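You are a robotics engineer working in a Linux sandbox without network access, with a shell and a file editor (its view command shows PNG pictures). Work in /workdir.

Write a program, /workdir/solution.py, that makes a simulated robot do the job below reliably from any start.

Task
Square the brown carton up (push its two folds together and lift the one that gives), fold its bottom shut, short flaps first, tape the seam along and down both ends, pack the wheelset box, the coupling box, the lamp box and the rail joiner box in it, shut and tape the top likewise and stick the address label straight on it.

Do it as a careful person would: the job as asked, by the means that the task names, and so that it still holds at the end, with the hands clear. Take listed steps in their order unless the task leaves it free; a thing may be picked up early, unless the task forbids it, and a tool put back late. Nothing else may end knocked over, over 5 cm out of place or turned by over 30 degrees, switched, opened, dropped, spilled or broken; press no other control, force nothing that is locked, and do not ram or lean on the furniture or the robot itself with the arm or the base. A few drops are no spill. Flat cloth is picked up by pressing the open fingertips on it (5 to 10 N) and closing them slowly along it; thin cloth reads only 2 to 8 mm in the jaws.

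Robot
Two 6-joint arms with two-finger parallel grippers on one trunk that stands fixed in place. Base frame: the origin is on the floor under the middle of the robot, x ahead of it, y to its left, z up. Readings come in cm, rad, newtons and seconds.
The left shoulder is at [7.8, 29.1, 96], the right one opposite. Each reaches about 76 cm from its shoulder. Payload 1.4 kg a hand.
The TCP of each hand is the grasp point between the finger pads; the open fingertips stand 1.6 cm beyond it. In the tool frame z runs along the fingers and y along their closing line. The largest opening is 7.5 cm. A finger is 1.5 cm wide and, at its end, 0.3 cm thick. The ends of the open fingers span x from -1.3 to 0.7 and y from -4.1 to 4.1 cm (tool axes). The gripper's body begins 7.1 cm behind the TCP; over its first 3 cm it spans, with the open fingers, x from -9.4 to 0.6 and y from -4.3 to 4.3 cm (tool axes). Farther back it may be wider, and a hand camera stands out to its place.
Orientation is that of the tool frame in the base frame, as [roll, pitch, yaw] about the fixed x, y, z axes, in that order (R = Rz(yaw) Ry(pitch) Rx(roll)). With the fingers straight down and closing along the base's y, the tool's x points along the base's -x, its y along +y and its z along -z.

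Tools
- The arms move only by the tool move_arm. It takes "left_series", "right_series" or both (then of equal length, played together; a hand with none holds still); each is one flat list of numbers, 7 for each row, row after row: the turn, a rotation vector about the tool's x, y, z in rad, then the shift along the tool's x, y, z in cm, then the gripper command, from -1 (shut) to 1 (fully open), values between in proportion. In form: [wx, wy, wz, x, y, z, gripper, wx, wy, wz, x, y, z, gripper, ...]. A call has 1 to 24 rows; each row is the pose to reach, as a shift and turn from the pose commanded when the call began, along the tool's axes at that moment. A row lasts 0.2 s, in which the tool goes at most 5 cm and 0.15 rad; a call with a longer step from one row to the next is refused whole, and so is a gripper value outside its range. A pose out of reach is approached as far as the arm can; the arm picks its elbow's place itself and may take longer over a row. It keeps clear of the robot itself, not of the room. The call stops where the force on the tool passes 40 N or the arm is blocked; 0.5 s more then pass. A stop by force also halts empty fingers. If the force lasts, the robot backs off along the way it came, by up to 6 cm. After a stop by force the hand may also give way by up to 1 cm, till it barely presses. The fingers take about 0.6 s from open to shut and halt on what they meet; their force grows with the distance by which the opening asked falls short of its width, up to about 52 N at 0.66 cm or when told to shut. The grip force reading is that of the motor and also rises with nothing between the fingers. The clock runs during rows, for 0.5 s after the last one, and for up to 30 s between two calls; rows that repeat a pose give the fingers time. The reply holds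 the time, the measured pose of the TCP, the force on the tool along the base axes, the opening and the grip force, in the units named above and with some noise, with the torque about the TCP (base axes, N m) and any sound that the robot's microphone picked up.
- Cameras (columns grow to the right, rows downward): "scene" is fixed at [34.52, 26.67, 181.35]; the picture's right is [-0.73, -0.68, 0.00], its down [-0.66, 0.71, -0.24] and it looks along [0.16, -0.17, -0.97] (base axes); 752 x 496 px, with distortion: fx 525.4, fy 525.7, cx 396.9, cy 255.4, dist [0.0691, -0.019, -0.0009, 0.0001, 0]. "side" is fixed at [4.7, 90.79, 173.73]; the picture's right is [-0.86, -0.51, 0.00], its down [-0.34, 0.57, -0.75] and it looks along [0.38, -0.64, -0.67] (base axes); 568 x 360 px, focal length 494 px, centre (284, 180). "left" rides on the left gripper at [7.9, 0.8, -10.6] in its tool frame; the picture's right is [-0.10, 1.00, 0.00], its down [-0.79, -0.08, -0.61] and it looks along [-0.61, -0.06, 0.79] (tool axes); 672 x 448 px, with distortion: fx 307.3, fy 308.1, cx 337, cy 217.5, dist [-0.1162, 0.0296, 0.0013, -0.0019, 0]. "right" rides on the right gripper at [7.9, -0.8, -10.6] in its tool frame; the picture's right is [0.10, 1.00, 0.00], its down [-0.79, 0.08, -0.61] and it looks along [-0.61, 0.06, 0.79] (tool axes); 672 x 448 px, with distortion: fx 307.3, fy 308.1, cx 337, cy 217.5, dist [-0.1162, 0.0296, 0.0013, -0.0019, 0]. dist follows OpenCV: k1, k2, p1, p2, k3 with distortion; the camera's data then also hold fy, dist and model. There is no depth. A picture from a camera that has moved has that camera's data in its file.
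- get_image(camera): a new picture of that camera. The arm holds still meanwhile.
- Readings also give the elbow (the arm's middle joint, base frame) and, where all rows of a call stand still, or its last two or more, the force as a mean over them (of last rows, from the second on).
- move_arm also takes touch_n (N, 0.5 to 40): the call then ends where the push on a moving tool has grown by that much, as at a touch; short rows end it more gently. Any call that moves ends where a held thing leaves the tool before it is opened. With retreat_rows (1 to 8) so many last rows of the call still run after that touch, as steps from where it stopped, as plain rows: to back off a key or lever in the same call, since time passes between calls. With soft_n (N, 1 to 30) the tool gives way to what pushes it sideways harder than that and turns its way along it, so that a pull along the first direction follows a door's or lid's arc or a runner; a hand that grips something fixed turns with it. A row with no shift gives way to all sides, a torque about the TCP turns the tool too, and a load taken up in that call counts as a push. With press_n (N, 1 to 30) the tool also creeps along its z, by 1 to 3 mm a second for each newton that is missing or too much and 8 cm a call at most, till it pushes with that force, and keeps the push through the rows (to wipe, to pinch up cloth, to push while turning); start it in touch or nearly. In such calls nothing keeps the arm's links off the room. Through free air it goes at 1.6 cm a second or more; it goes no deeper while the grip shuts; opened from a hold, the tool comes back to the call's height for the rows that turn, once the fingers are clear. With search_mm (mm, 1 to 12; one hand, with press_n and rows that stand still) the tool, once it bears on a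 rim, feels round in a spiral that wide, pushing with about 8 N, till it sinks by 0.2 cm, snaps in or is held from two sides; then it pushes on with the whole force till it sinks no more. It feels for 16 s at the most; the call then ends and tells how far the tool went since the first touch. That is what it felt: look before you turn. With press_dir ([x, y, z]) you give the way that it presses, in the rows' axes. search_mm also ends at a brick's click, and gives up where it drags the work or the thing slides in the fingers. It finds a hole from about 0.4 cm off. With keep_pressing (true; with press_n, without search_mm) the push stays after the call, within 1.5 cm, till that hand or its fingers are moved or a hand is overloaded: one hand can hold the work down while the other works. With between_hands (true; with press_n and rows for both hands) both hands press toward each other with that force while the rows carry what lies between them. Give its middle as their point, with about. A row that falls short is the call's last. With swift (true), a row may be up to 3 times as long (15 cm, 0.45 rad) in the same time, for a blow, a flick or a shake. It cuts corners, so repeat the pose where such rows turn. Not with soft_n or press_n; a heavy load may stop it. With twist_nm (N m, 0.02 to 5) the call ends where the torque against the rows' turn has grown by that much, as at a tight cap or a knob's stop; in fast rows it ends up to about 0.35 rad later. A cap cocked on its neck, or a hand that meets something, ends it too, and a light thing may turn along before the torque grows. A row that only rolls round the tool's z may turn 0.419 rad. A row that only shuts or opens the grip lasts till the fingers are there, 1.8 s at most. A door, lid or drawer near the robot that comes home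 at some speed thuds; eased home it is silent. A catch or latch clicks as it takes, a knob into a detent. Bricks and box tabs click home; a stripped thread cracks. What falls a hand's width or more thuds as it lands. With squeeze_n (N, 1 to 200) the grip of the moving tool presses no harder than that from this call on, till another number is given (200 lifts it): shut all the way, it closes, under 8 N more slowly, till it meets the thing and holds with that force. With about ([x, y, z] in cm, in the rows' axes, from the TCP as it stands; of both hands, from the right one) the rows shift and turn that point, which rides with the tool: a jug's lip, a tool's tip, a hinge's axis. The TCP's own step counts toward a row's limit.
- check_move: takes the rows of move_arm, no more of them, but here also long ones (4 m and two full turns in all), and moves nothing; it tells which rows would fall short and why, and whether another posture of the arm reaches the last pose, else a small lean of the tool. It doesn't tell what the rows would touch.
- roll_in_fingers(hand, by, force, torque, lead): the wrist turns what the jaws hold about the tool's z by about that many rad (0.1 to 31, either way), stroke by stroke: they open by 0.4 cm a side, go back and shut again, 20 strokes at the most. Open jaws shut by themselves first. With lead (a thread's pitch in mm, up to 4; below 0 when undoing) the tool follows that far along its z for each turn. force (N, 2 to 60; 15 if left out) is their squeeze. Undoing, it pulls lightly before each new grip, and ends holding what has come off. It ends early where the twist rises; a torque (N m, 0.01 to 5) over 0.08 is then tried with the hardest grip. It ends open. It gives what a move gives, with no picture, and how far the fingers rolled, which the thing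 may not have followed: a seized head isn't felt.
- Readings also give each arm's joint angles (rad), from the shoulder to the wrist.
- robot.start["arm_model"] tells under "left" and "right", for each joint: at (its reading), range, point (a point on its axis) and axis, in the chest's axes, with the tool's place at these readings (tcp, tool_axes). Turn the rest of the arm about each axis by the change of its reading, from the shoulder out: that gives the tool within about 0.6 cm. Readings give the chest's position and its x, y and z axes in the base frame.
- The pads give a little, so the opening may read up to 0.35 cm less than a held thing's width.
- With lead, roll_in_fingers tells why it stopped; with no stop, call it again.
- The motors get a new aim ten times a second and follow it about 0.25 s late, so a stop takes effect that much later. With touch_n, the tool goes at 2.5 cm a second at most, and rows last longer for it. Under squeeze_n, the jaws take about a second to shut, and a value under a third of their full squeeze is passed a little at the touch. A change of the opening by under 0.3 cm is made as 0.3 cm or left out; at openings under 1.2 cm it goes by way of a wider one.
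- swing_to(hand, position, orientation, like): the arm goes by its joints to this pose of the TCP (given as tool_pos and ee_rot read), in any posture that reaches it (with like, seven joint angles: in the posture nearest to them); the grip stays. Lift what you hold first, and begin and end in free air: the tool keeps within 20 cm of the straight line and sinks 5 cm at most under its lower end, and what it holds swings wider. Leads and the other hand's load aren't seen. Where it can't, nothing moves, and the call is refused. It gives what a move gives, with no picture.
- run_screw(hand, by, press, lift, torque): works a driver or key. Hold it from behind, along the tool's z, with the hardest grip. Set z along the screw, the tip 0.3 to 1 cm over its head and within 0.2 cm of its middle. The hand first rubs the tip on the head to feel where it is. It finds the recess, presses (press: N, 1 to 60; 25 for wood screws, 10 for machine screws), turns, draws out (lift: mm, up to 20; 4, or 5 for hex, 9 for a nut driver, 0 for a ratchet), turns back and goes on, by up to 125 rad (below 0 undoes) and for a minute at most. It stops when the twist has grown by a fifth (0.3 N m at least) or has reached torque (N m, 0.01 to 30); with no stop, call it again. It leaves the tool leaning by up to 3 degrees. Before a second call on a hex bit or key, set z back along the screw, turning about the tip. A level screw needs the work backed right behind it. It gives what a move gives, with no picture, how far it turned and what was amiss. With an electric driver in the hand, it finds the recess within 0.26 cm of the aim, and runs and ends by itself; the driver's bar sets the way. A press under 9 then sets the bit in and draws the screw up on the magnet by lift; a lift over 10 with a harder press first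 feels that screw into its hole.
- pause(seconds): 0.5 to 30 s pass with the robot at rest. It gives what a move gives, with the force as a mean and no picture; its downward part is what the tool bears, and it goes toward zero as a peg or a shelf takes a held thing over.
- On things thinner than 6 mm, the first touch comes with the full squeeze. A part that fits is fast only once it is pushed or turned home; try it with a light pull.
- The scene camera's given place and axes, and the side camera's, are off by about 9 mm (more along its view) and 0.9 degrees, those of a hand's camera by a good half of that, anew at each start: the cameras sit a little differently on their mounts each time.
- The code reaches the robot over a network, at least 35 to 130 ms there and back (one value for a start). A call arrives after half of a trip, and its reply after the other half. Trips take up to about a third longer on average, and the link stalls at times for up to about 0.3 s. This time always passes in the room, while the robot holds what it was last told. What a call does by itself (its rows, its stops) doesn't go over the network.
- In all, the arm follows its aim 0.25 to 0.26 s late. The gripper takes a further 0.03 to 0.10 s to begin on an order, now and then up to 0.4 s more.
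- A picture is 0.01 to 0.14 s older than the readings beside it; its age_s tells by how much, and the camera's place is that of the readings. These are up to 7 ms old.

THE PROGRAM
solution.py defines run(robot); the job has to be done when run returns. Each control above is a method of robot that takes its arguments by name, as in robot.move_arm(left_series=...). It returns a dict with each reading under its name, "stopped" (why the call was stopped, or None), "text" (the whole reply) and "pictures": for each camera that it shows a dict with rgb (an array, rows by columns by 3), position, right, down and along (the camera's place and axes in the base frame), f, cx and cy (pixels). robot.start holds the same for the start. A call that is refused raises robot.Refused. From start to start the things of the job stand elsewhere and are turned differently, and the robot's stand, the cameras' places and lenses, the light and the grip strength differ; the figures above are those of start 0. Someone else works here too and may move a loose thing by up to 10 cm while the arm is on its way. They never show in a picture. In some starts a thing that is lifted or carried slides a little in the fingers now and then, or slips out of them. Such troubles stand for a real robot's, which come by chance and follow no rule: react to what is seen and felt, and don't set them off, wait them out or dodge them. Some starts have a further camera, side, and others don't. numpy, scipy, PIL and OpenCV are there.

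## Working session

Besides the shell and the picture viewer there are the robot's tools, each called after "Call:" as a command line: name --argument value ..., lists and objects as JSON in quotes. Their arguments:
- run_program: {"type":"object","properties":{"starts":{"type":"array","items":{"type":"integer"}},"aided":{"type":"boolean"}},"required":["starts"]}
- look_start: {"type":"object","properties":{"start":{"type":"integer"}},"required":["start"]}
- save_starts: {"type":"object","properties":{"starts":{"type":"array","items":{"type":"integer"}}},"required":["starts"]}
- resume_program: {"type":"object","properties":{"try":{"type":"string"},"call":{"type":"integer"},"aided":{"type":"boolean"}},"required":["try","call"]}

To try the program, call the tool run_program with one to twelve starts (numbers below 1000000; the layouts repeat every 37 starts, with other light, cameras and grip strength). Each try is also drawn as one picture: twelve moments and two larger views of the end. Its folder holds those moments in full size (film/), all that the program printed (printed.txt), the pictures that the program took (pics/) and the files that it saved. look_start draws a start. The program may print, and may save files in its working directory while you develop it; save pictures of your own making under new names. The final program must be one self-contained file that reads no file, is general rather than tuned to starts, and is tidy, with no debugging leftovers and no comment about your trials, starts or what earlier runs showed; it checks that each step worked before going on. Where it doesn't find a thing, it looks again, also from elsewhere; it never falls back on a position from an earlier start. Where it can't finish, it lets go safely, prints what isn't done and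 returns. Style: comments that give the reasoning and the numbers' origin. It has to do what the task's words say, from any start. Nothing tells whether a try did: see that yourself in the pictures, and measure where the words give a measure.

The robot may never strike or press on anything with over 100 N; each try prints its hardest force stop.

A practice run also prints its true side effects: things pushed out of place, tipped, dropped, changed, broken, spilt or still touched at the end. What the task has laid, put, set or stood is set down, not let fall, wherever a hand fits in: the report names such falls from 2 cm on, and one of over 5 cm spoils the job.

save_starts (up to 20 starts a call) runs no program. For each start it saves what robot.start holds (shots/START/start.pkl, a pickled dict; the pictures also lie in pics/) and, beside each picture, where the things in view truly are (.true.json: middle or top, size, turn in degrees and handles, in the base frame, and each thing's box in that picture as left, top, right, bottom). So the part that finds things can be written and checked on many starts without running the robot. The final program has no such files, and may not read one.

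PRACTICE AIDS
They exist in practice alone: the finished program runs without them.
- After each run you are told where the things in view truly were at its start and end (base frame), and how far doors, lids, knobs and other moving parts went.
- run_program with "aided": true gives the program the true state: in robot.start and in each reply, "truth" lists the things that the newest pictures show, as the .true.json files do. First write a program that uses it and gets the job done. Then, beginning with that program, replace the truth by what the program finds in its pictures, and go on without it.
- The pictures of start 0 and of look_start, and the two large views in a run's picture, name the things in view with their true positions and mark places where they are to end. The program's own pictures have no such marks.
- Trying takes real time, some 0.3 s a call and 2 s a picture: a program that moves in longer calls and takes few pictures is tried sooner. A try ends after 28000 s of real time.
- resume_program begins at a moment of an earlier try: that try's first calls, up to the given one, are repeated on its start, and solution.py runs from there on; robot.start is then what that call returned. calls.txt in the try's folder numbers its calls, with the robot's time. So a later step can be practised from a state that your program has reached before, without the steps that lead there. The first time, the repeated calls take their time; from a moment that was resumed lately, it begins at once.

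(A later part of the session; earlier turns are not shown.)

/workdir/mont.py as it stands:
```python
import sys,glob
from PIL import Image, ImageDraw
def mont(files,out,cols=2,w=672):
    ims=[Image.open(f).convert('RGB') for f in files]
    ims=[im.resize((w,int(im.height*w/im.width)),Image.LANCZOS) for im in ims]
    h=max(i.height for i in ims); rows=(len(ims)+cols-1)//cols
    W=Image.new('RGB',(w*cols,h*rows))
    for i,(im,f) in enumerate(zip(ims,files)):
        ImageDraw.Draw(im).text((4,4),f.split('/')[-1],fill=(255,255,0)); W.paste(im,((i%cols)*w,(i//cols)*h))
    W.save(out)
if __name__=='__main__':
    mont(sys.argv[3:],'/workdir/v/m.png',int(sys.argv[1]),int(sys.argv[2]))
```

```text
truly, at the start (base frame, cm): brown carton middle [48.5, 18.4, 80.2], turned -94.0 degrees; wheelset box middle [45.0, -12.7, 83.1], turned 0.0 degrees; brown carton inside top [44.5, 18.7, 87.6], turned -94.0 degrees; coupling box middle [44.9, -22.1, 82.6], turned 2.0 degrees; lamp box middle [55.3, -12.7, 82.8], turned -2.0 degrees; rail joiner box middle [55.0, -22.1, 82.7], turned -2.0 degrees; address label middle [67.0, -17.5, 88.9], turned -90.0 degrees; spares board middle [56.0, -17.5, 80.7], turned -90.0 degrees; brown carton front bottom flap middle [40.3, 19.0, 80.2], turned to 0.0 degrees (shut 90.0, open 0.0); brown carton left bottom flap middle [40.9, 22.2, 80.8], turned to 0.0 degrees (shut 90.0, open 0.0); brown carton back bottom flap middle [39.1, 4.6, 81.1], turned to 0.0 degrees (shut 90.0, open 0.0); brown carton right bottom flap middle [39.3, 1.3, 80.4], turned to -0.0 degrees (shut 90.0, open 0.0); brown carton left wall middle [48.7, 21.6, 80.8], turned to 2.0 degrees (shut 90.0, open 0.0); brown carton back wall middle [47.4, 3.9, 81.1], turned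 to 178.0 degrees (shut 90.0, open 0.0); brown carton right wall middle [47.1, 0.6, 80.4], turned to 2.0 degrees (shut 90.0, open 0.0); label feeder middle [69.6, -17.5, 85.1], turned -90.0 degrees
truly, at the end (base frame, cm): brown carton middle [37.6, 10.9, 91.9], turned -96.0 degrees; wheelset box middle [45.0, -12.7, 83.1], turned 0.0 degrees; brown carton inside top [45.0, 10.1, 95.9], turned -96.0 degrees; coupling box middle [44.9, -22.1, 82.6], turned 2.0 degrees; lamp box middle [55.3, -12.7, 82.8], turned -2.0 degrees; rail joiner box middle [55.0, -22.1, 82.7], turned -2.0 degrees; address label middle [67.0, -17.5, 88.9], turned -90.0 degrees; brown carton left wall middle [46.1, 20.6, 91.9], turned to 88.5 degrees (shut 90.0, open 0.0); brown carton left bottom flap middle [45.6, 16.9, 96.2], turned to 88.1 degrees (shut 90.0, open 0.0); brown carton left top flap middle [46.1, 20.6, 84.0], turned to -0.0 degrees (shut 90.0, open 0.0)
truly, parts that move: brown carton front bottom flap turns from 90 (shut) to 0 (open) degrees: 0 at the start, -2.1 to 90.4 on the way, 59.3 at the end; brown carton left bottom flap turns from 90 (shut) to 0 (open) degrees: 0 at the start, -0.6 to 135.8 on the way, 88.1 at the end; brown carton back bottom flap turns from 90 (shut) to 0 (open) degrees: 0 at the start, -0.3 to 90.4 on the way, 60.5 at the end; brown carton right bottom flap turns from 90 (shut) to 0 (open) degrees: -0 at the start, -0.8 to 136 on the way, 88.4 at the end; brown carton left wall turns from 90 (shut) to 0 (open) degrees: 2 at the start, 2 to 135 on the way, 88.5 at the end; brown carton back wall turns from 90 (shut) to 0 (open) degrees: 178 at the start, 45 to 178 on the way, 91.5 at the end; brown carton right wall turns from 90 (shut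) to 0 (open) degrees: 2 at the start, 2 to 135 on the way, 88.5 at the end; brown carton right top flap turns from 90 (shut) to 0 (open) degrees: -0 at the start, -0 to -0 on the way, 0 at the end
[0] ## calibrated: things off [ 0.3 -0. ] sd [0.1 0.1] zeros [ 0  0  0  1 -1  0] [ 0  0  0 -1 -2 -4]
[6] ## drop plan 6 1 1.0
[6] ## dropped at roller [ 46.8  16.8 101.4] nose [-0.3 -0.6 -0.8]
[6] ## gun {'name': 'red tape gun', 'centre': [48.8, 19.4, 112.9], 'size': [30.7, 12.5, 5.8], 'yaw': -114.0, 'tilt': 95, 'foot_top_z': [96.2, 129.5], 'handles': [[50.9, 23.2, 121.3]]}
[7] end call 193 t 471.8 real 575 s

start 8: the program ran to its end; ended at 565 s after 244 calls; force stops 0; side effects: none; picture: runs/084_start8/film.png
truly, at the start (base frame, cm): brown carton middle [50.4, 17.5, 80.2], turned -97.0 degrees; wheelset box middle [50.0, -17.7, 83.1], turned 0.0 degrees; brown carton inside top [46.5, 18.0, 87.6], turned -97.0 degrees; coupling box middle [49.9, -27.1, 82.6], turned 2.0 degrees; lamp box middle [60.3, -17.7, 82.8], turned -2.0 degrees; rail joiner box middle [60.0, -27.1, 82.7], turned -2.0 degrees; address label middle [72.0, -22.5, 88.9], turned -90.0 degrees; brown carton back bottom flap middle [40.3, 4.2, 81.1], turned to 0.0 degrees (shut 90.0, open 0.0); brown carton right bottom flap middle [40.3, 0.9, 80.4], turned to -0.0 degrees (shut 90.0, open 0.0); brown carton front bottom flap middle [42.2, 18.5, 80.2], turned to 0.0 degrees (shut 90.0, open 0.0); brown carton left bottom flap middle [43.0, 21.7, 80.8], turned to 0.0 degrees (shut 90.0, open 0.0); brown carton back wall middle [48.5, 3.1, 81.1], turned to 178.0 degrees (shut 90.0, open 0.0); brown carton right wall middle [48.1, -0.1, 80.4], turned to 2.0 degrees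 (shut 90.0, open 0.0); brown carton left wall middle [50.8, 20.7, 80.8], turned to 2.0 degrees (shut 90.0, open 0.0); brown carton back top flap middle [56.7, 2.0, 81.1], turned to 0.0 degrees (shut 90.0, open 0.0); brown carton right top flap middle [55.9, -1.2, 80.4], turned to -0.0 degrees (shut 90.0, open 0.0)
truly, at the end (base frame, cm): brown carton middle [41.7, 16.7, 91.9], turned -114.0 degrees; wheelset box middle [50.0, -17.7, 83.1], turned 0.0 degrees; brown carton inside top [48.5, 13.7, 95.9], turned -114.0 degrees; coupling box middle [49.9, -27.1, 82.6], turned 2.0 degrees; lamp box middle [60.3, -17.7, 82.8], turned -2.0 degrees; rail joiner box middle [60.0, -27.1, 82.7], turned -2.0 degrees; address label middle [72.0, -22.5, 88.9], turned -90.0 degrees; red tape gun middle [53.2, 40.1, 82.9], turned 7.0 degrees; brown carton left wall middle [52.8, 23.5, 91.9], turned to 89.9 degrees (shut 90.0, open 0.0); brown carton left bottom flap middle [51.3, 20.1, 96.1], turned to 90.0 degrees (shut 90.0, open 0.0); brown carton front bottom flap middle [45.1, 15.2, 96.4], turned to 90.3 degrees (shut 90.0, open 0.0); brown carton left top flap middle [52.8, 23.5, 84.0], turned to 0.0 degrees (shut 90.0, open 0.0); brown carton front top flap middle [41.7, 16.7, 83.6], turned to 0.5 degrees (shut 90.0, open 0.0)
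truly, parts that move: brown carton back bottom flap turns from 90 (shut) to 0 (open) degrees: 0 at the start, -0.5 to 90.4 on the way, 90.3 at the end; brown carton right bottom flap turns from 90 (shut) to 0 (open) degrees: -0 at the start, -1.5 to 135.6 on the way, 90 at the end; brown carton front bottom flap turns from 90 (shut) to 0 (open) degrees: 0 at the start, -0.3 to 90.4 on the way, 90.3 at the end; brown carton left bottom flap turns from 90 (shut) to 0 (open) degrees: 0 at the start, -0.6 to 136.2 on the way, 90 at the end; brown carton back wall turns from 90 (shut) to 0 (open) degrees: 178 at the start, 45 to 178 on the way, 90.1 at the end; brown carton right wall turns from 90 (shut) to 0 (open) degrees: 2 at the start, 2 to 135 on the way, 89.9 at the end; brown carton left wall turns from 90 (shut) to 0 (open) degrees: 2 at the start, 2 to 135 on the way, 89.9 at the end; brown carton back top flap turns from 90 (shut) to 0 (open) degrees: 0 at the start, 0 to 2.3 on the way, 1.2 at the end
[0] ## calibrated: things off [ 0.2 -0.1] sd [0.3 0.2] zeros [ 0  0  0 -3 -1  0] [ 0  0  0  1 -2 -3]
[6] ## drop plan 8 2 0.3
[6] ## dropped at roller [ 55.3  22.5 107. ] nose [ 0.1 -0.  -1. ]
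[6] ## gun {'name': 'red tape gun', 'centre': [53.2, 40.1, 82.9], 'size': [30.7, 12.5, 5.8], 'yaw': 7.0, 'tilt': 0, 'foot_top_z': [80.0, 85.8], 'handles': [[44.1, 37.2, 82.9]]}
[7] end call 244 t 565.3 real 688 s

start 11: the program ran to its end; ended at 608 s after 260 calls; force stops 0; side effects: pk gun on the floor; picture: runs/084_start11/film.png
truly, at the start (base frame, cm): brown carton middle [48.0, 15.5, 80.2], turned -90.0 degrees; wheelset box middle [45.0, -17.7, 83.1], turned 0.0 degrees; brown carton inside top [44.0, 15.5, 87.6], turned -90.0 degrees; coupling box middle [44.9, -27.1, 82.6], turned 2.0 degrees; lamp box middle [55.3, -17.7, 82.8], turned -2.0 degrees; rail joiner box middle [55.0, -27.1, 82.7], turned -2.0 degrees; address label middle [67.0, -22.5, 88.9], turned -90.0 degrees; brown carton front bottom flap middle [39.7, 15.5, 80.2], turned to 0.0 degrees (shut 90.0, open 0.0); brown carton left bottom flap middle [40.1, 18.8, 80.8], turned to 0.0 degrees (shut 90.0, open 0.0); brown carton back bottom flap middle [39.7, 1.0, 81.1], turned to 0.0 degrees (shut 90.0, open 0.0); brown carton right bottom flap middle [40.1, -2.3, 80.4], turned to -0.0 degrees (shut 90.0, open 0.0); brown carton left wall middle [48.0, 18.8, 80.8], turned to 2.0 degrees (shut 90.0, open 0.0); brown carton back wall middle [48.0, 1.0, 81.1], turned to 178.0 degrees (shut 90.0, open 0.0); brown carton right wall middle [48.0, -2.3, 80.4], turned to 2.0 degrees (shut 90.0, open 0.0); brown carton left top flap middle [55.9, 18.8, 80.8], turned to 0.0 degrees (shut 90.0, open 0.0); brown carton front top flap middle [56.3, 15.5, 80.2], turned to 0.0 degrees (shut 90.0, open 0.0)
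truly, at the end (base frame, cm): brown carton middle [38.3, 17.4, 91.9], turned -114.0 degrees; wheelset box middle [45.0, -17.7, 83.1], turned 0.0 degrees; brown carton inside top [45.0, 14.4, 95.9], turned -114.0 degrees; coupling box middle [44.9, -27.1, 82.6], turned 2.0 degrees; lamp box middle [55.3, -17.7, 82.8], turned -2.0 degrees; rail joiner box middle [55.0, -27.1, 82.7], turned -2.0 degrees; address label middle [67.0, -22.5, 88.9], turned -90.0 degrees; brown carton left wall middle [49.4, 24.1, 91.9], turned to 89.8 degrees (shut 90.0, open 0.0); brown carton left bottom flap middle [47.9, 20.7, 96.1], turned to 90.0 degrees (shut 90.0, open 0.0); brown carton left top flap middle [49.4, 24.1, 84.0], turned to 0.0 degrees (shut 90.0, open 0.0); brown carton front bottom flap middle [41.6, 15.9, 96.4], turned to 90.3 degrees (shut 90.0, open 0.0); brown carton front top flap middle [38.3, 17.4, 83.6], turned to 0.2 degrees (shut 90.0, open 0.0)
truly, parts that move: brown carton front bottom flap turns from 90 (shut) to 0 (open) degrees: 0 at the start, -0.4 to 90.4 on the way, 90.3 at the end; brown carton left bottom flap turns from 90 (shut) to 0 (open) degrees: 0 at the start, -0.4 to 137 on the way, 90 at the end; brown carton back bottom flap turns from 90 (shut) to 0 (open) degrees: 0 at the start, -0.6 to 90.4 on the way, 90.3 at the end; brown carton right bottom flap turns from 90 (shut) to 0 (open) degrees: -0 at the start, -0 to 136.3 on the way, 90 at the end; brown carton left wall turns from 90 (shut) to 0 (open) degrees: 2 at the start, 2 to 135 on the way, 89.8 at the end; brown carton back wall turns from 90 (shut) to 0 (open) degrees: 178 at the start, 45 to 178 on the way, 90.2 at the end; brown carton right wall turns from 90 (shut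) to 0 (open) degrees: 2 at the start, 2 to 91.2 on the way, 89.8 at the end; brown carton left top flap turns from 90 (shut) to 0 (open) degrees: 0 at the start, 0 to 0 on the way, 0 at the end
[0] ## calibrated: things off [-0.1 -0.2] sd [0.2 0.1] zeros [ 0  0  0  4 -1 -2] [ 0  0  1 -1  2  2]
[4] a short flap stands up again.
[6] ## drop plan 11 2 0.6
[6] ## dropped at roller [ 43.9   8.9 112.6] nose [ 0.3 -0.1 -1. ]
[6] ## gun {'name': 'red tape gun', 'centre': [53.2, 33.2, 116.8], 'size': [30.7, 12.5, 5.8], 'yaw': -115.0, 'tilt': 90, 'foot_top_z': [100.2, 133.3], 'handles': [[55.2, 37.5, 125.0]]}
[7] end call 260 t 608.3 real 757 s

start 13: the program ran to its end; ended at 514 s after 223 calls; force stops 0; side effects: none; picture: runs/084_start13/film.png
truly, at the start (base frame, cm): brown carton middle [46.4, 23.3, 80.2], turned -94.0 degrees; wheelset box middle [45.0, -12.7, 83.1], turned 0.0 degrees; brown carton inside top [42.4, 23.6, 87.6], turned -94.0 degrees; coupling box middle [44.9, -22.1, 82.6], turned 2.0 degrees; lamp box middle [55.3, -12.7, 82.8], turned -2.0 degrees; rail joiner box middle [55.0, -22.1, 82.7], turned -2.0 degrees; address label middle [67.0, -17.5, 88.9], turned -90.0 degrees; spares board middle [56.0, -17.5, 80.7], turned -90.0 degrees; brown carton back bottom flap middle [37.1, 9.4, 81.1], turned to 0.0 degrees (shut 90.0, open 0.0); brown carton front bottom flap middle [38.1, 23.9, 80.2], turned to 0.0 degrees (shut 90.0, open 0.0); brown carton left bottom flap middle [38.8, 27.1, 80.8], turned to 0.0 degrees (shut 90.0, open 0.0); brown carton back wall middle [45.3, 8.8, 81.1], turned to 178.0 degrees (shut 90.0, open 0.0); brown carton left wall middle [46.6, 26.5, 80.8], turned to 2.0 degrees (shut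 90.0, open 0.0); brown carton right wall middle [45.1, 5.5, 80.4], turned to 2.0 degrees (shut 90.0, open 0.0); label feeder middle [69.6, -17.5, 85.1], turned -90.0 degrees; brown carton back top flap middle [53.5, 8.2, 81.1], turned to 0.0 degrees (shut 90.0, open 0.0)
truly, at the end (base frame, cm): brown carton middle [38.5, 16.6, 91.9], turned -112.0 degrees; wheelset box middle [45.0, -12.7, 83.1], turned 0.0 degrees; brown carton inside top [45.4, 13.8, 95.9], turned -112.0 degrees; coupling box middle [44.9, -22.1, 82.6], turned 2.0 degrees; lamp box middle [58.2, -17.2, 82.8], turned -10.0 degrees; rail joiner box middle [55.0, -22.1, 82.7], turned -2.0 degrees; address label middle [67.0, -17.5, 88.9], turned -90.0 degrees; brown carton left wall middle [49.4, 23.6, 91.9], turned to 89.9 degrees (shut 90.0, open 0.0); brown carton left bottom flap middle [48.0, 20.2, 96.1], turned to 90.0 degrees (shut 90.0, open 0.0); brown carton left top flap middle [49.4, 23.6, 84.0], turned to -0.0 degrees (shut 90.0, open 0.0); brown carton front bottom flap middle [41.9, 15.2, 96.4], turned to 90.2 degrees (shut 90.0, open 0.0); brown carton front top flap middle [38.5, 16.5, 83.6], turned to 0.1 degrees (shut 90.0, open 0.0)
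truly, parts that move: brown carton back bottom flap turns from 90 (shut) to 0 (open) degrees: 0 at the start, -0.5 to 90.3 on the way, 90.3 at the end; brown carton front bottom flap turns from 90 (shut) to 0 (open) degrees: 0 at the start, -1.9 to 90.3 on the way, 90.2 at the end; brown carton left bottom flap turns from 90 (shut) to 0 (open) degrees: 0 at the start, -2.1 to 137.5 on the way, 90 at the end; brown carton back wall turns from 90 (shut) to 0 (open) degrees: 178 at the start, 45 to 178 on the way, 90.1 at the end; brown carton left wall turns from 90 (shut) to 0 (open) degrees: 2 at the start, 2 to 135 on the way, 89.9 at the end; brown carton right wall turns from 90 (shut) to 0 (open) degrees: 2 at the start, 2 to 135 on the way, 89.9 at the end; brown carton back top flap turns from 90 (shut) to 0 (open) degrees: 0 at the start, 0 to 1.9 on the way, 1.1 at the end; brown carton right top flap turns from 90 (shut) to 0 (open) degrees: -0 at the start, -0 to -0 on the way, 0 at the end
[0] ## calibrated: things off [0.3 0.1] sd [0.1 0.1] zeros [ 0  0  0  0  1 -1] [0 0 0 1 0 0]
[6] ## drop plan 13 2 1.0
[6] ## dropped at roller [40.7  0.5 98.9] nose [-0.1 -0.2 -1. ]
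[6] ## gun {'name': 'red tape gun', 'centre': [37.5, -9.4, 90.1], 'size': [30.7, 12.5, 5.8], 'yaw': -126.0, 'tilt': 90, 'foot_top_z': [74.5, 105.7], 'handles': [[40.4, -5.4, 98.2]]}
[7] end call 223 t 514.0 real 633 s

start 15: the program ran to its end; ended at 566 s after 249 calls; force stops 0; side effects: none; picture: runs/084_start15/film.png
truly, at the start (base frame, cm): wheelset box middle [45.0, -12.7, 83.1], turned 0.0 degrees; brown carton inside top [45.5, 17.8, 87.6], turned -82.0 degrees; coupling box middle [44.9, -22.1, 82.6], turned 2.0 degrees; lamp box middle [55.3, -12.7, 82.8], turned -2.0 degrees; rail joiner box middle [55.0, -22.1, 82.7], turned -2.0 degrees; address label middle [67.0, -17.5, 88.9], turned -90.0 degrees; spares board middle [56.0, -17.5, 80.7], turned -90.0 degrees; brown carton left bottom flap middle [41.1, 20.4, 80.8], turned to 0.0 degrees (shut 90.0, open 0.0); brown carton front bottom flap middle [41.2, 17.2, 80.2], turned to 0.0 degrees (shut 90.0, open 0.0); brown carton back bottom flap middle [43.3, 2.8, 81.1], turned to 0.0 degrees (shut 90.0, open 0.0); brown carton left wall middle [48.9, 21.6, 80.8], turned to 2.0 degrees (shut 90.0, open 0.0); label feeder middle [69.6, -17.5, 85.1], turned -90.0 degrees; brown carton back wall middle [51.5, 4.0, 81.1], turned to 178.0 degrees (shut 90.0, open 0.0); brown carton right wall middle [52.0, 0.8, 80.4], turned to 2.0 degrees (shut 90.0, open 0.0); brown carton left top flap middle [56.7, 22.7, 80.8], turned to 0.0 degrees (shut 90.0, open 0.0); brown carton front top flap middle [57.6, 19.6, 80.2], turned to 0.0 degrees (shut 90.0, open 0.0)
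truly, at the end (base frame, cm): brown carton middle [38.2, 16.2, 91.9], turned -113.0 degrees; wheelset box middle [45.0, -12.7, 83.1], turned 0.0 degrees; brown carton inside top [45.0, 13.4, 95.9], turned -113.0 degrees; coupling box middle [44.9, -22.1, 82.6], turned 2.0 degrees; lamp box middle [55.3, -12.7, 82.8], turned -2.0 degrees; rail joiner box middle [55.0, -22.1, 82.7], turned -2.0 degrees; address label middle [67.0, -17.5, 88.9], turned -90.0 degrees; red tape gun middle [54.0, 30.0, 88.5], turned 72.0 degrees; brown carton left wall middle [49.1, 23.2, 91.9], turned to 89.9 degrees (shut 90.0, open 0.0); brown carton left bottom flap middle [47.7, 19.8, 96.1], turned to 90.0 degrees (shut 90.0, open 0.0); brown carton left top flap middle [49.1, 23.2, 84.0], turned to -0.0 degrees (shut 90.0, open 0.0); brown carton front bottom flap middle [41.6, 14.8, 96.5], turned to 90.2 degrees (shut 90.0, open 0.0); brown carton front top flap middle [38.2, 16.2, 83.6], turned to 0.2 degrees (shut 90.0, open 0.0)
truly, parts that move: brown carton left bottom flap turns from 90 (shut) to 0 (open) degrees: 0 at the start, -0.8 to 136.4 on the way, 90 at the end; brown carton front bottom flap turns from 90 (shut) to 0 (open) degrees: 0 at the start, -2 to 90.3 on the way, 90.2 at the end; brown carton back bottom flap turns from 90 (shut) to 0 (open) degrees: 0 at the start, -0.3 to 90.3 on the way, 90.3 at the end; brown carton left wall turns from 90 (shut) to 0 (open) degrees: 2 at the start, 2 to 135 on the way, 89.9 at the end; brown carton back wall turns from 90 (shut) to 0 (open) degrees: 178 at the start, 45 to 178 on the way, 90.1 at the end; brown carton right wall turns from 90 (shut) to 0 (open) degrees: 2 at the start, 2 to 92.5 on the way, 89.9 at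 the end; brown carton left top flap turns from 90 (shut) to 0 (open) degrees: 0 at the start, 0 to 0 on the way, -0 at the end; brown carton front top flap turns from 90 (shut) to 0 (open) degrees: 0 at the start, -0.1 to 1.5 on the way, 0.2 at the end
[0] ## calibrated: things off [ 0.2 -0.1] sd [0.2 0.1] zeros [-1  0  0  4 -2  6] [ 0  0  1 -3 -1 -1]
[6] ## drop plan 15 3 0.1
[6] ## dropped at roller [ 59.5  38.5 115.4] nose [-0.2 -0.1 -1. ]
[6] ## gun {'name': 'red tape gun', 'centre': [54.0, 30.0, 88.5], 'size': [30.7, 12.5, 5.8], 'yaw': 72.0, 'tilt': 90, 'foot_top_z': [73.8, 103.2], 'handles': [[52.2, 24.3, 95.9]]}
[7] end call 249 t 566.3 real 721 s

start 17: the program ran to its end; ended at 558 s after 244 calls; force stops 0; side effects: none; picture: runs/084_start17/film.png
truly, at the start (base frame, cm): brown carton middle [47.0, 18.9, 80.2], turned -78.0 degrees; wheelset box middle [45.0, -12.7, 83.1], turned 0.0 degrees; brown carton inside top [43.1, 18.1, 87.6], turned -78.0 degrees; coupling box middle [44.9, -22.1, 82.6], turned 2.0 degrees; lamp box middle [55.3, -12.7, 82.8], turned -2.0 degrees; rail joiner box middle [55.0, -22.1, 82.7], turned -2.0 degrees; address label middle [67.0, -17.5, 88.9], turned -90.0 degrees; brown carton front bottom flap middle [38.9, 17.2, 80.2], turned to 0.0 degrees (shut 90.0, open 0.0); brown carton left bottom flap middle [38.6, 20.5, 80.8], turned to 0.0 degrees (shut 90.0, open 0.0); brown carton back bottom flap middle [41.9, 3.0, 81.1], turned to 0.0 degrees (shut 90.0, open 0.0); brown carton right bottom flap middle [43.0, -0.1, 80.4], turned to -0.0 degrees (shut 90.0, open 0.0); brown carton left wall middle [46.3, 22.1, 80.8], turned to 2.0 degrees (shut 90.0, open 0.0); brown carton back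 wall middle [50.0, 4.7, 81.1], turned to 178.0 degrees (shut 90.0, open 0.0); brown carton right wall middle [50.7, 1.5, 80.4], turned to 2.0 degrees (shut 90.0, open 0.0); brown carton left top flap middle [54.0, 23.7, 80.8], turned to 0.0 degrees (shut 90.0, open 0.0); brown carton front top flap middle [55.1, 20.6, 80.2], turned to 0.0 degrees (shut 90.0, open 0.0)
truly, at the end (base frame, cm): brown carton middle [37.3, 15.0, 91.9], turned -110.0 degrees; wheelset box middle [45.0, -12.8, 83.1], turned 0.0 degrees; brown carton inside top [44.2, 12.5, 95.9], turned -110.0 degrees; coupling box middle [44.9, -22.1, 82.6], turned 2.0 degrees; lamp box middle [55.3, -12.7, 82.8], turned -2.0 degrees; rail joiner box middle [55.0, -22.1, 82.7], turned -2.0 degrees; address label middle [67.0, -17.5, 88.9], turned -90.0 degrees; red tape gun middle [55.7, 29.6, 84.9], turned 106.0 degrees; brown carton left wall middle [47.9, 22.5, 91.9], turned to 89.8 degrees (shut 90.0, open 0.0); brown carton left bottom flap middle [46.6, 19.0, 96.1], turned to 90.0 degrees (shut 90.0, open 0.0); brown carton left top flap middle [47.9, 22.5, 84.0], turned to -0.0 degrees (shut 90.0, open 0.0); brown carton front bottom flap middle [40.7, 13.8, 96.5], turned to 90.1 degrees (shut 90.0, open 0.0); brown carton front top flap middle [37.3, 15.0, 83.6], turned to 0.3 degrees (shut 90.0, open 0.0)
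truly, parts that move: brown carton front bottom flap turns from 90 (shut) to 0 (open) degrees: 0 at the start, -0.2 to 90.3 on the way, 90.1 at the end; brown carton left bottom flap turns from 90 (shut) to 0 (open) degrees: 0 at the start, -0.1 to 136.4 on the way, 90 at the end; brown carton back bottom flap turns from 90 (shut) to 0 (open) degrees: 0 at the start, -0.3 to 90.3 on the way, 90.3 at the end; brown carton right bottom flap turns from 90 (shut) to 0 (open) degrees: -0 at the start, -1.4 to 135.2 on the way, 90 at the end; brown carton left wall turns from 90 (shut) to 0 (open) degrees: 2 at the start, 2 to 135 on the way, 89.8 at the end; brown carton back wall turns from 90 (shut) to 0 (open) degrees: 178 at the start, 45 to 178 on the way, 90.2 at the end; brown carton right wall turns from 90 (shut) to 0 (open) degrees: 2 at the start, 2 to 90.3 on the way, 89.8 at the end; brown carton left top flap turns from 90 (shut) to 0 (open) degrees: 0 at the start, 0 to 0 on the way, -0 at the end
[0] ## calibrated: things off [0.3 0.1] sd [0.1 0.1] zeros [ 0  0  0  2 -1 -1] [ 0  0  1 -1  0  1]
[6] ## drop plan 17 3 0.3
[6] ## dropped at roller [ 57.7  45.2 104.5] nose [-0.4  0.3 -0.8]
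[6] ## gun {'name': 'red tape gun', 'centre': [55.7, 29.6, 84.9], 'size': [30.7, 12.5, 5.8], 'yaw': 106.0, 'tilt': 90, 'foot_top_z': [73.6, 96.3], 'handles': [[58.3, 20.6, 83.2]]}
[7] end call 244 t 558.1 real 693 s

start 18: the program ran to its end; ended at 571 s after 249 calls; force stops 0; side effects: none; picture: runs/084_start18/film.png
truly, at the start (base frame, cm): wheelset box middle [45.0, -7.7, 83.1], turned 0.0 degrees; brown carton inside top [43.0, 30.4, 87.6], turned -92.0 degrees; coupling box middle [44.9, -17.1, 82.6], turned 2.0 degrees; lamp box middle [55.3, -7.7, 82.8], turned -2.0 degrees; rail joiner box middle [55.0, -17.1, 82.7], turned -2.0 degrees; address label middle [67.0, -12.5, 88.9], turned -90.0 degrees; brown carton back bottom flap middle [38.2, 16.1, 81.1], turned to 0.0 degrees (shut 90.0, open 0.0); brown carton front bottom flap middle [38.7, 30.6, 80.2], turned to 0.0 degrees (shut 90.0, open 0.0); spares board middle [56.0, -12.5, 80.7], turned -90.0 degrees; brown carton left bottom flap middle [39.2, 33.8, 80.8], turned to 0.0 degrees (shut 90.0, open 0.0); brown carton right bottom flap middle [38.5, 12.8, 80.4], turned to -0.0 degrees (shut 90.0, open 0.0); brown carton back wall middle [46.5, 15.8, 81.1], turned to 178.0 degrees (shut 90.0, open 0.0); brown carton left wall middle [47.1, 33.6, 80.8], turned to 2.0 degrees (shut 90.0, open 0.0); brown carton right wall middle [46.3, 12.5, 80.4], turned to 2.0 degrees (shut 90.0, open 0.0); brown carton back top flap middle [54.7, 15.5, 81.1], turned to 0.0 degrees (shut 90.0, open 0.0); brown carton front top flap middle [55.2, 30.0, 80.2], turned to 0.0 degrees (shut 90.0, open 0.0)
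truly, at the end (base frame, cm): brown carton middle [37.8, 15.6, 91.9], turned -108.0 degrees; wheelset box middle [45.0, -7.7, 83.1], turned 0.0 degrees; brown carton inside top [44.8, 13.2, 95.9], turned -108.0 degrees; coupling box middle [44.9, -17.1, 82.6], turned 2.0 degrees; lamp box middle [55.3, -7.7, 82.8], turned -2.0 degrees; rail joiner box middle [55.0, -17.1, 82.7], turned -2.0 degrees; address label middle [67.0, -12.5, 88.9], turned -90.0 degrees; red tape gun middle [58.9, 51.9, 84.9], turned 171.0 degrees; brown carton left wall middle [48.2, 23.4, 91.9], turned to 89.9 degrees (shut 90.0, open 0.0); brown carton left bottom flap middle [47.0, 19.9, 96.1], turned to 90.0 degrees (shut 90.0, open 0.0); brown carton left top flap middle [48.2, 23.4, 84.0], turned to -0.0 degrees (shut 90.0, open 0.0); brown carton front bottom flap middle [41.3, 14.4, 96.5], turned to 90.1 degrees (shut 90.0, open 0.0); brown carton front top flap middle [37.8, 15.6, 83.6], turned to 0.4 degrees (shut 90.0, open 0.0)
truly, parts that move: brown carton back bottom flap turns from 90 (shut) to 0 (open) degrees: 0 at the start, -0.4 to 90.3 on the way, 90.3 at the end; brown carton front bottom flap turns from 90 (shut) to 0 (open) degrees: 0 at the start, -0.1 to 90.3 on the way, 90.1 at the end; brown carton left bottom flap turns from 90 (shut) to 0 (open) degrees: 0 at the start, -1.4 to 136.5 on the way, 90 at the end; brown carton right bottom flap turns from 90 (shut) to 0 (open) degrees: -0 at the start, -1.1 to 135.2 on the way, 90 at the end; brown carton back wall turns from 90 (shut) to 0 (open) degrees: 178 at the start, 45 to 178 on the way, 90.1 at the end; brown carton left wall turns from 90 (shut) to 0 (open) degrees: 2 at the start, 2 to 135 on the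 way, 89.9 at the end; brown carton right wall turns from 90 (shut) to 0 (open) degrees: 2 at the start, 2 to 135 on the way, 89.9 at the end; brown carton back top flap turns from 90 (shut) to 0 (open) degrees: 0 at the start, 0 to 1.3 on the way, 1.2 at the end
[0] ## calibrated: things off [ 0.2 -0. ] sd [0.  0.1] zeros [ 0  0  0 -1  1 -1] [ 0  0  0 -1  0  2]
[6] ## drop plan 18 3 0.5
[6] ## dropped at roller [55.  49.8 97.7] nose [-0.6  0.5 -0.6]
[6] ## gun {'name': 'red tape gun', 'centre': [58.9, 51.9, 84.9], 'size': [30.7, 12.5, 5.8], 'yaw': 171.0, 'tilt': 90, 'foot_top_z': [73.6, 96.3], 'handles': [[68.1, 50.5, 83.2]]}
[7] end call 249 t 571.3 real 701 s

start 23: the program ran to its end; ended at 569 s after 249 calls; force stops 0; side effects: none; picture: runs/084_start23/film.png
truly, at the start (base frame, cm): wheelset box middle [45.0, -7.7, 83.1], turned 0.0 degrees; brown carton inside top [44.1, 27.1, 87.6], turned -85.0 degrees; coupling box middle [44.9, -17.1, 82.6], turned 2.0 degrees; lamp box middle [55.3, -7.7, 82.8], turned -2.0 degrees; rail joiner box middle [55.0, -17.1, 82.7], turned -2.0 degrees; address label middle [67.0, -12.5, 88.9], turned -90.0 degrees; spares board middle [56.0, -12.5, 80.7], turned -90.0 degrees; brown carton back bottom flap middle [41.2, 12.3, 81.1], turned to 0.0 degrees (shut 90.0, open 0.0); brown carton right bottom flap middle [41.9, 9.1, 80.4], turned to -0.0 degrees (shut 90.0, open 0.0); brown carton front bottom flap middle [39.8, 26.7, 80.2], turned to 0.0 degrees (shut 90.0, open 0.0); brown carton left bottom flap middle [39.9, 30.0, 80.8], turned to 0.0 degrees (shut 90.0, open 0.0); brown carton back wall middle [49.4, 13.1, 81.1], turned to 178.0 degrees (shut 90.0, open 0.0); brown carton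 right wall middle [49.7, 9.8, 80.4], turned to 2.0 degrees (shut 90.0, open 0.0); brown carton left wall middle [47.7, 30.7, 80.8], turned to 2.0 degrees (shut 90.0, open 0.0); label feeder middle [69.6, -12.5, 85.1], turned -90.0 degrees; brown carton back top flap middle [57.6, 13.9, 81.1], turned to 0.0 degrees (shut 90.0, open 0.0)
truly, at the end (base frame, cm): brown carton middle [38.1, 15.8, 91.9], turned -110.0 degrees; wheelset box middle [45.0, -7.7, 83.1], turned 0.0 degrees; brown carton inside top [45.1, 13.3, 95.9], turned -110.0 degrees; coupling box middle [44.9, -17.1, 82.6], turned 2.0 degrees; lamp box middle [55.3, -7.7, 82.8], turned -2.0 degrees; rail joiner box middle [60.6, -13.0, 82.7], turned 0.0 degrees; address label middle [67.0, -12.5, 88.9], turned -90.0 degrees; red tape gun middle [53.4, 59.2, 82.9], turned 169.0 degrees; brown carton left wall middle [48.8, 23.3, 91.9], turned to 89.9 degrees (shut 90.0, open 0.0); brown carton left bottom flap middle [47.5, 19.8, 96.1], turned to 90.0 degrees (shut 90.0, open 0.0); brown carton left top flap middle [48.8, 23.3, 84.0], turned to -0.0 degrees (shut 90.0, open 0.0); brown carton front bottom flap middle [41.6, 14.6, 96.5], turned to 90.1 degrees (shut 90.0, open 0.0); brown carton front top flap middle [38.1, 15.8, 83.6], turned to 0.5 degrees (shut 90.0, open 0.0)
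truly, parts that move: brown carton back bottom flap turns from 90 (shut) to 0 (open) degrees: 0 at the start, -0.5 to 90.3 on the way, 90.3 at the end; brown carton right bottom flap turns from 90 (shut) to 0 (open) degrees: -0 at the start, -0.2 to 135.4 on the way, 90 at the end; brown carton front bottom flap turns from 90 (shut) to 0 (open) degrees: 0 at the start, -0.1 to 90.3 on the way, 90.1 at the end; brown carton left bottom flap turns from 90 (shut) to 0 (open) degrees: 0 at the start, -0.7 to 136.9 on the way, 90 at the end; brown carton back wall turns from 90 (shut) to 0 (open) degrees: 178 at the start, 45 to 178 on the way, 90.1 at the end; brown carton right wall turns from 90 (shut) to 0 (open) degrees: 2 at the start, 2 to 135 on the way, 89.9 at the end; brown carton left wall turns from 90 (shut) to 0 (open) degrees: 2 at the start, 2 to 135 on the way, 89.9 at the end; brown carton back top flap turns from 90 (shut) to 0 (open) degrees: 0 at the start, 0 to 1.2 on the way, 1.1 at the end
[0] ## calibrated: things off [ 0.1 -0. ] sd [0.1 0. ] zeros [ 0  0  0  1 -1 -2] [-1  0  0 -2 -2  4]
[6] ## drop plan 23 3 0.7
[6] ## dropped at roller [51.4 51.2 92.3] nose [-0.6  0.8 -0.3]
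[6] ## gun {'name': 'red tape gun', 'centre': [53.4, 59.2, 82.9], 'size': [30.7, 12.5, 5.8], 'yaw': 169.0, 'tilt': 0, 'foot_top_z': [80.0, 85.8], 'handles': [[62.9, 59.0, 82.9]]}
[7] end call 249 t 568.6 real 726 s

start 26: the program ran to its end; ended at 518 s after 216 calls; force stops 0; side effects: none; picture: runs/084_start26/film.png
truly, at the start (base frame, cm): wheelset box middle [45.0, -22.7, 83.1], turned 0.0 degrees; brown carton inside top [43.4, 9.6, 87.6], turned -84.0 degrees; coupling box middle [44.9, -32.1, 82.6], turned 2.0 degrees; lamp box middle [55.3, -22.7, 82.8], turned -2.0 degrees; rail joiner box middle [55.0, -32.1, 82.7], turned -2.0 degrees; address label middle [67.0, -27.5, 88.9], turned -90.0 degrees; brown carton left bottom flap middle [39.2, 12.4, 80.8], turned to 0.0 degrees (shut 90.0, open 0.0); brown carton front bottom flap middle [39.2, 9.1, 80.2], turned to 0.0 degrees (shut 90.0, open 0.0); brown carton right bottom flap middle [41.4, -8.5, 80.4], turned to -0.0 degrees (shut 90.0, open 0.0); brown carton back bottom flap middle [40.7, -5.3, 81.1], turned to 0.0 degrees (shut 90.0, open 0.0); brown carton left wall middle [47.0, 13.2, 80.8], turned to 2.0 degrees (shut 90.0, open 0.0); brown carton right wall middle [49.3, -7.7, 80.4], turned to 2.0 degrees (shut 90.0, open 0.0); spares board middle [56.0, -27.5, 80.7], turned -90.0 degrees; brown carton back wall middle [48.9, -4.4, 81.1], turned to 178.0 degrees (shut 90.0, open 0.0); brown carton left top flap middle [54.9, 14.1, 80.8], turned to 0.0 degrees (shut 90.0, open 0.0); brown carton right top flap middle [57.1, -6.8, 80.4], turned to -0.0 degrees (shut 90.0, open 0.0)
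truly, at the end (base frame, cm): brown carton middle [39.6, 11.9, 91.9], turned -101.0 degrees; wheelset box middle [45.0, -22.7, 83.1], turned 0.0 degrees; brown carton inside top [46.9, 10.5, 95.9], turned -101.0 degrees; coupling box middle [44.9, -32.1, 82.6], turned 2.0 degrees; lamp box middle [55.3, -22.7, 82.8], turned -2.0 degrees; rail joiner box middle [55.0, -32.1, 82.7], turned -2.0 degrees; address label middle [67.0, -27.5, 88.9], turned -90.0 degrees; red tape gun middle [39.6, 34.8, 84.1], turned 5.0 degrees; brown carton left wall middle [48.9, 21.0, 91.9], turned to 89.8 degrees (shut 90.0, open 0.0); brown carton left bottom flap middle [48.2, 17.4, 96.3], turned to 87.1 degrees (shut 90.0, open 0.0); brown carton left top flap middle [48.9, 21.0, 84.0], turned to 0.0 degrees (shut 90.0, open 0.0); spares board middle [56.0, -27.5, 80.7], turned -90.0 degrees
truly, parts that move: brown carton left bottom flap turns from 90 (shut) to 0 (open) degrees: 0 at the start, -0.5 to 136.3 on the way, 87.1 at the end; brown carton front bottom flap turns from 90 (shut) to 0 (open) degrees: 0 at the start, -0.5 to 90.3 on the way, 58 at the end; brown carton right bottom flap turns from 90 (shut) to 0 (open) degrees: -0 at the start, -1.2 to 135.7 on the way, 87.6 at the end; brown carton back bottom flap turns from 90 (shut) to 0 (open) degrees: 0 at the start, -0.5 to 90.3 on the way, 58.6 at the end; brown carton left wall turns from 90 (shut) to 0 (open) degrees: 2 at the start, 2 to 135 on the way, 89.8 at the end; brown carton right wall turns from 90 (shut) to 0 (open) degrees: 2 at the start, 2 to 90.8 on the way, 89.8 at the end; brown carton back wall turns from 90 (shut) to 0 (open) degrees: 178 at the start, 45 to 178 on the way, 90.2 at the end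; brown carton left top flap turns from 90 (shut) to 0 (open) degrees: 0 at the start, 0 to 0 on the way, 0 at the end
[0] ## calibrated: things off [ 0.  -0.1] sd [0.1 0.1] zeros [ 0 -1  0 -2 -1 -1] [ 0  0  0  1  2 -3]
[6] ## drop plan 26 1 0.9
[6] ## dropped at roller [ 50.9  21.9 102.4] nose [-0.  -0.3 -1. ]
[6] ## gun {'name': 'red tape gun', 'centre': [39.6, 34.8, 84.1], 'size': [30.7, 12.5, 5.8], 'yaw': 5.0, 'tilt': 90, 'foot_top_z': [70.3, 97.9], 'handles': [[30.9, 34.0, 80.3]]}
[7] end call 216 t 517.5 real 645 s
```

```bash
cd /workdir
python3 mont.py 4 470 $(for s in 0 2 4 6 8 11 13 15 17 18 23 26; do ls runs/084_start$s/pics/*scene.png | tail -1; done)
```

```text
(no output)
```

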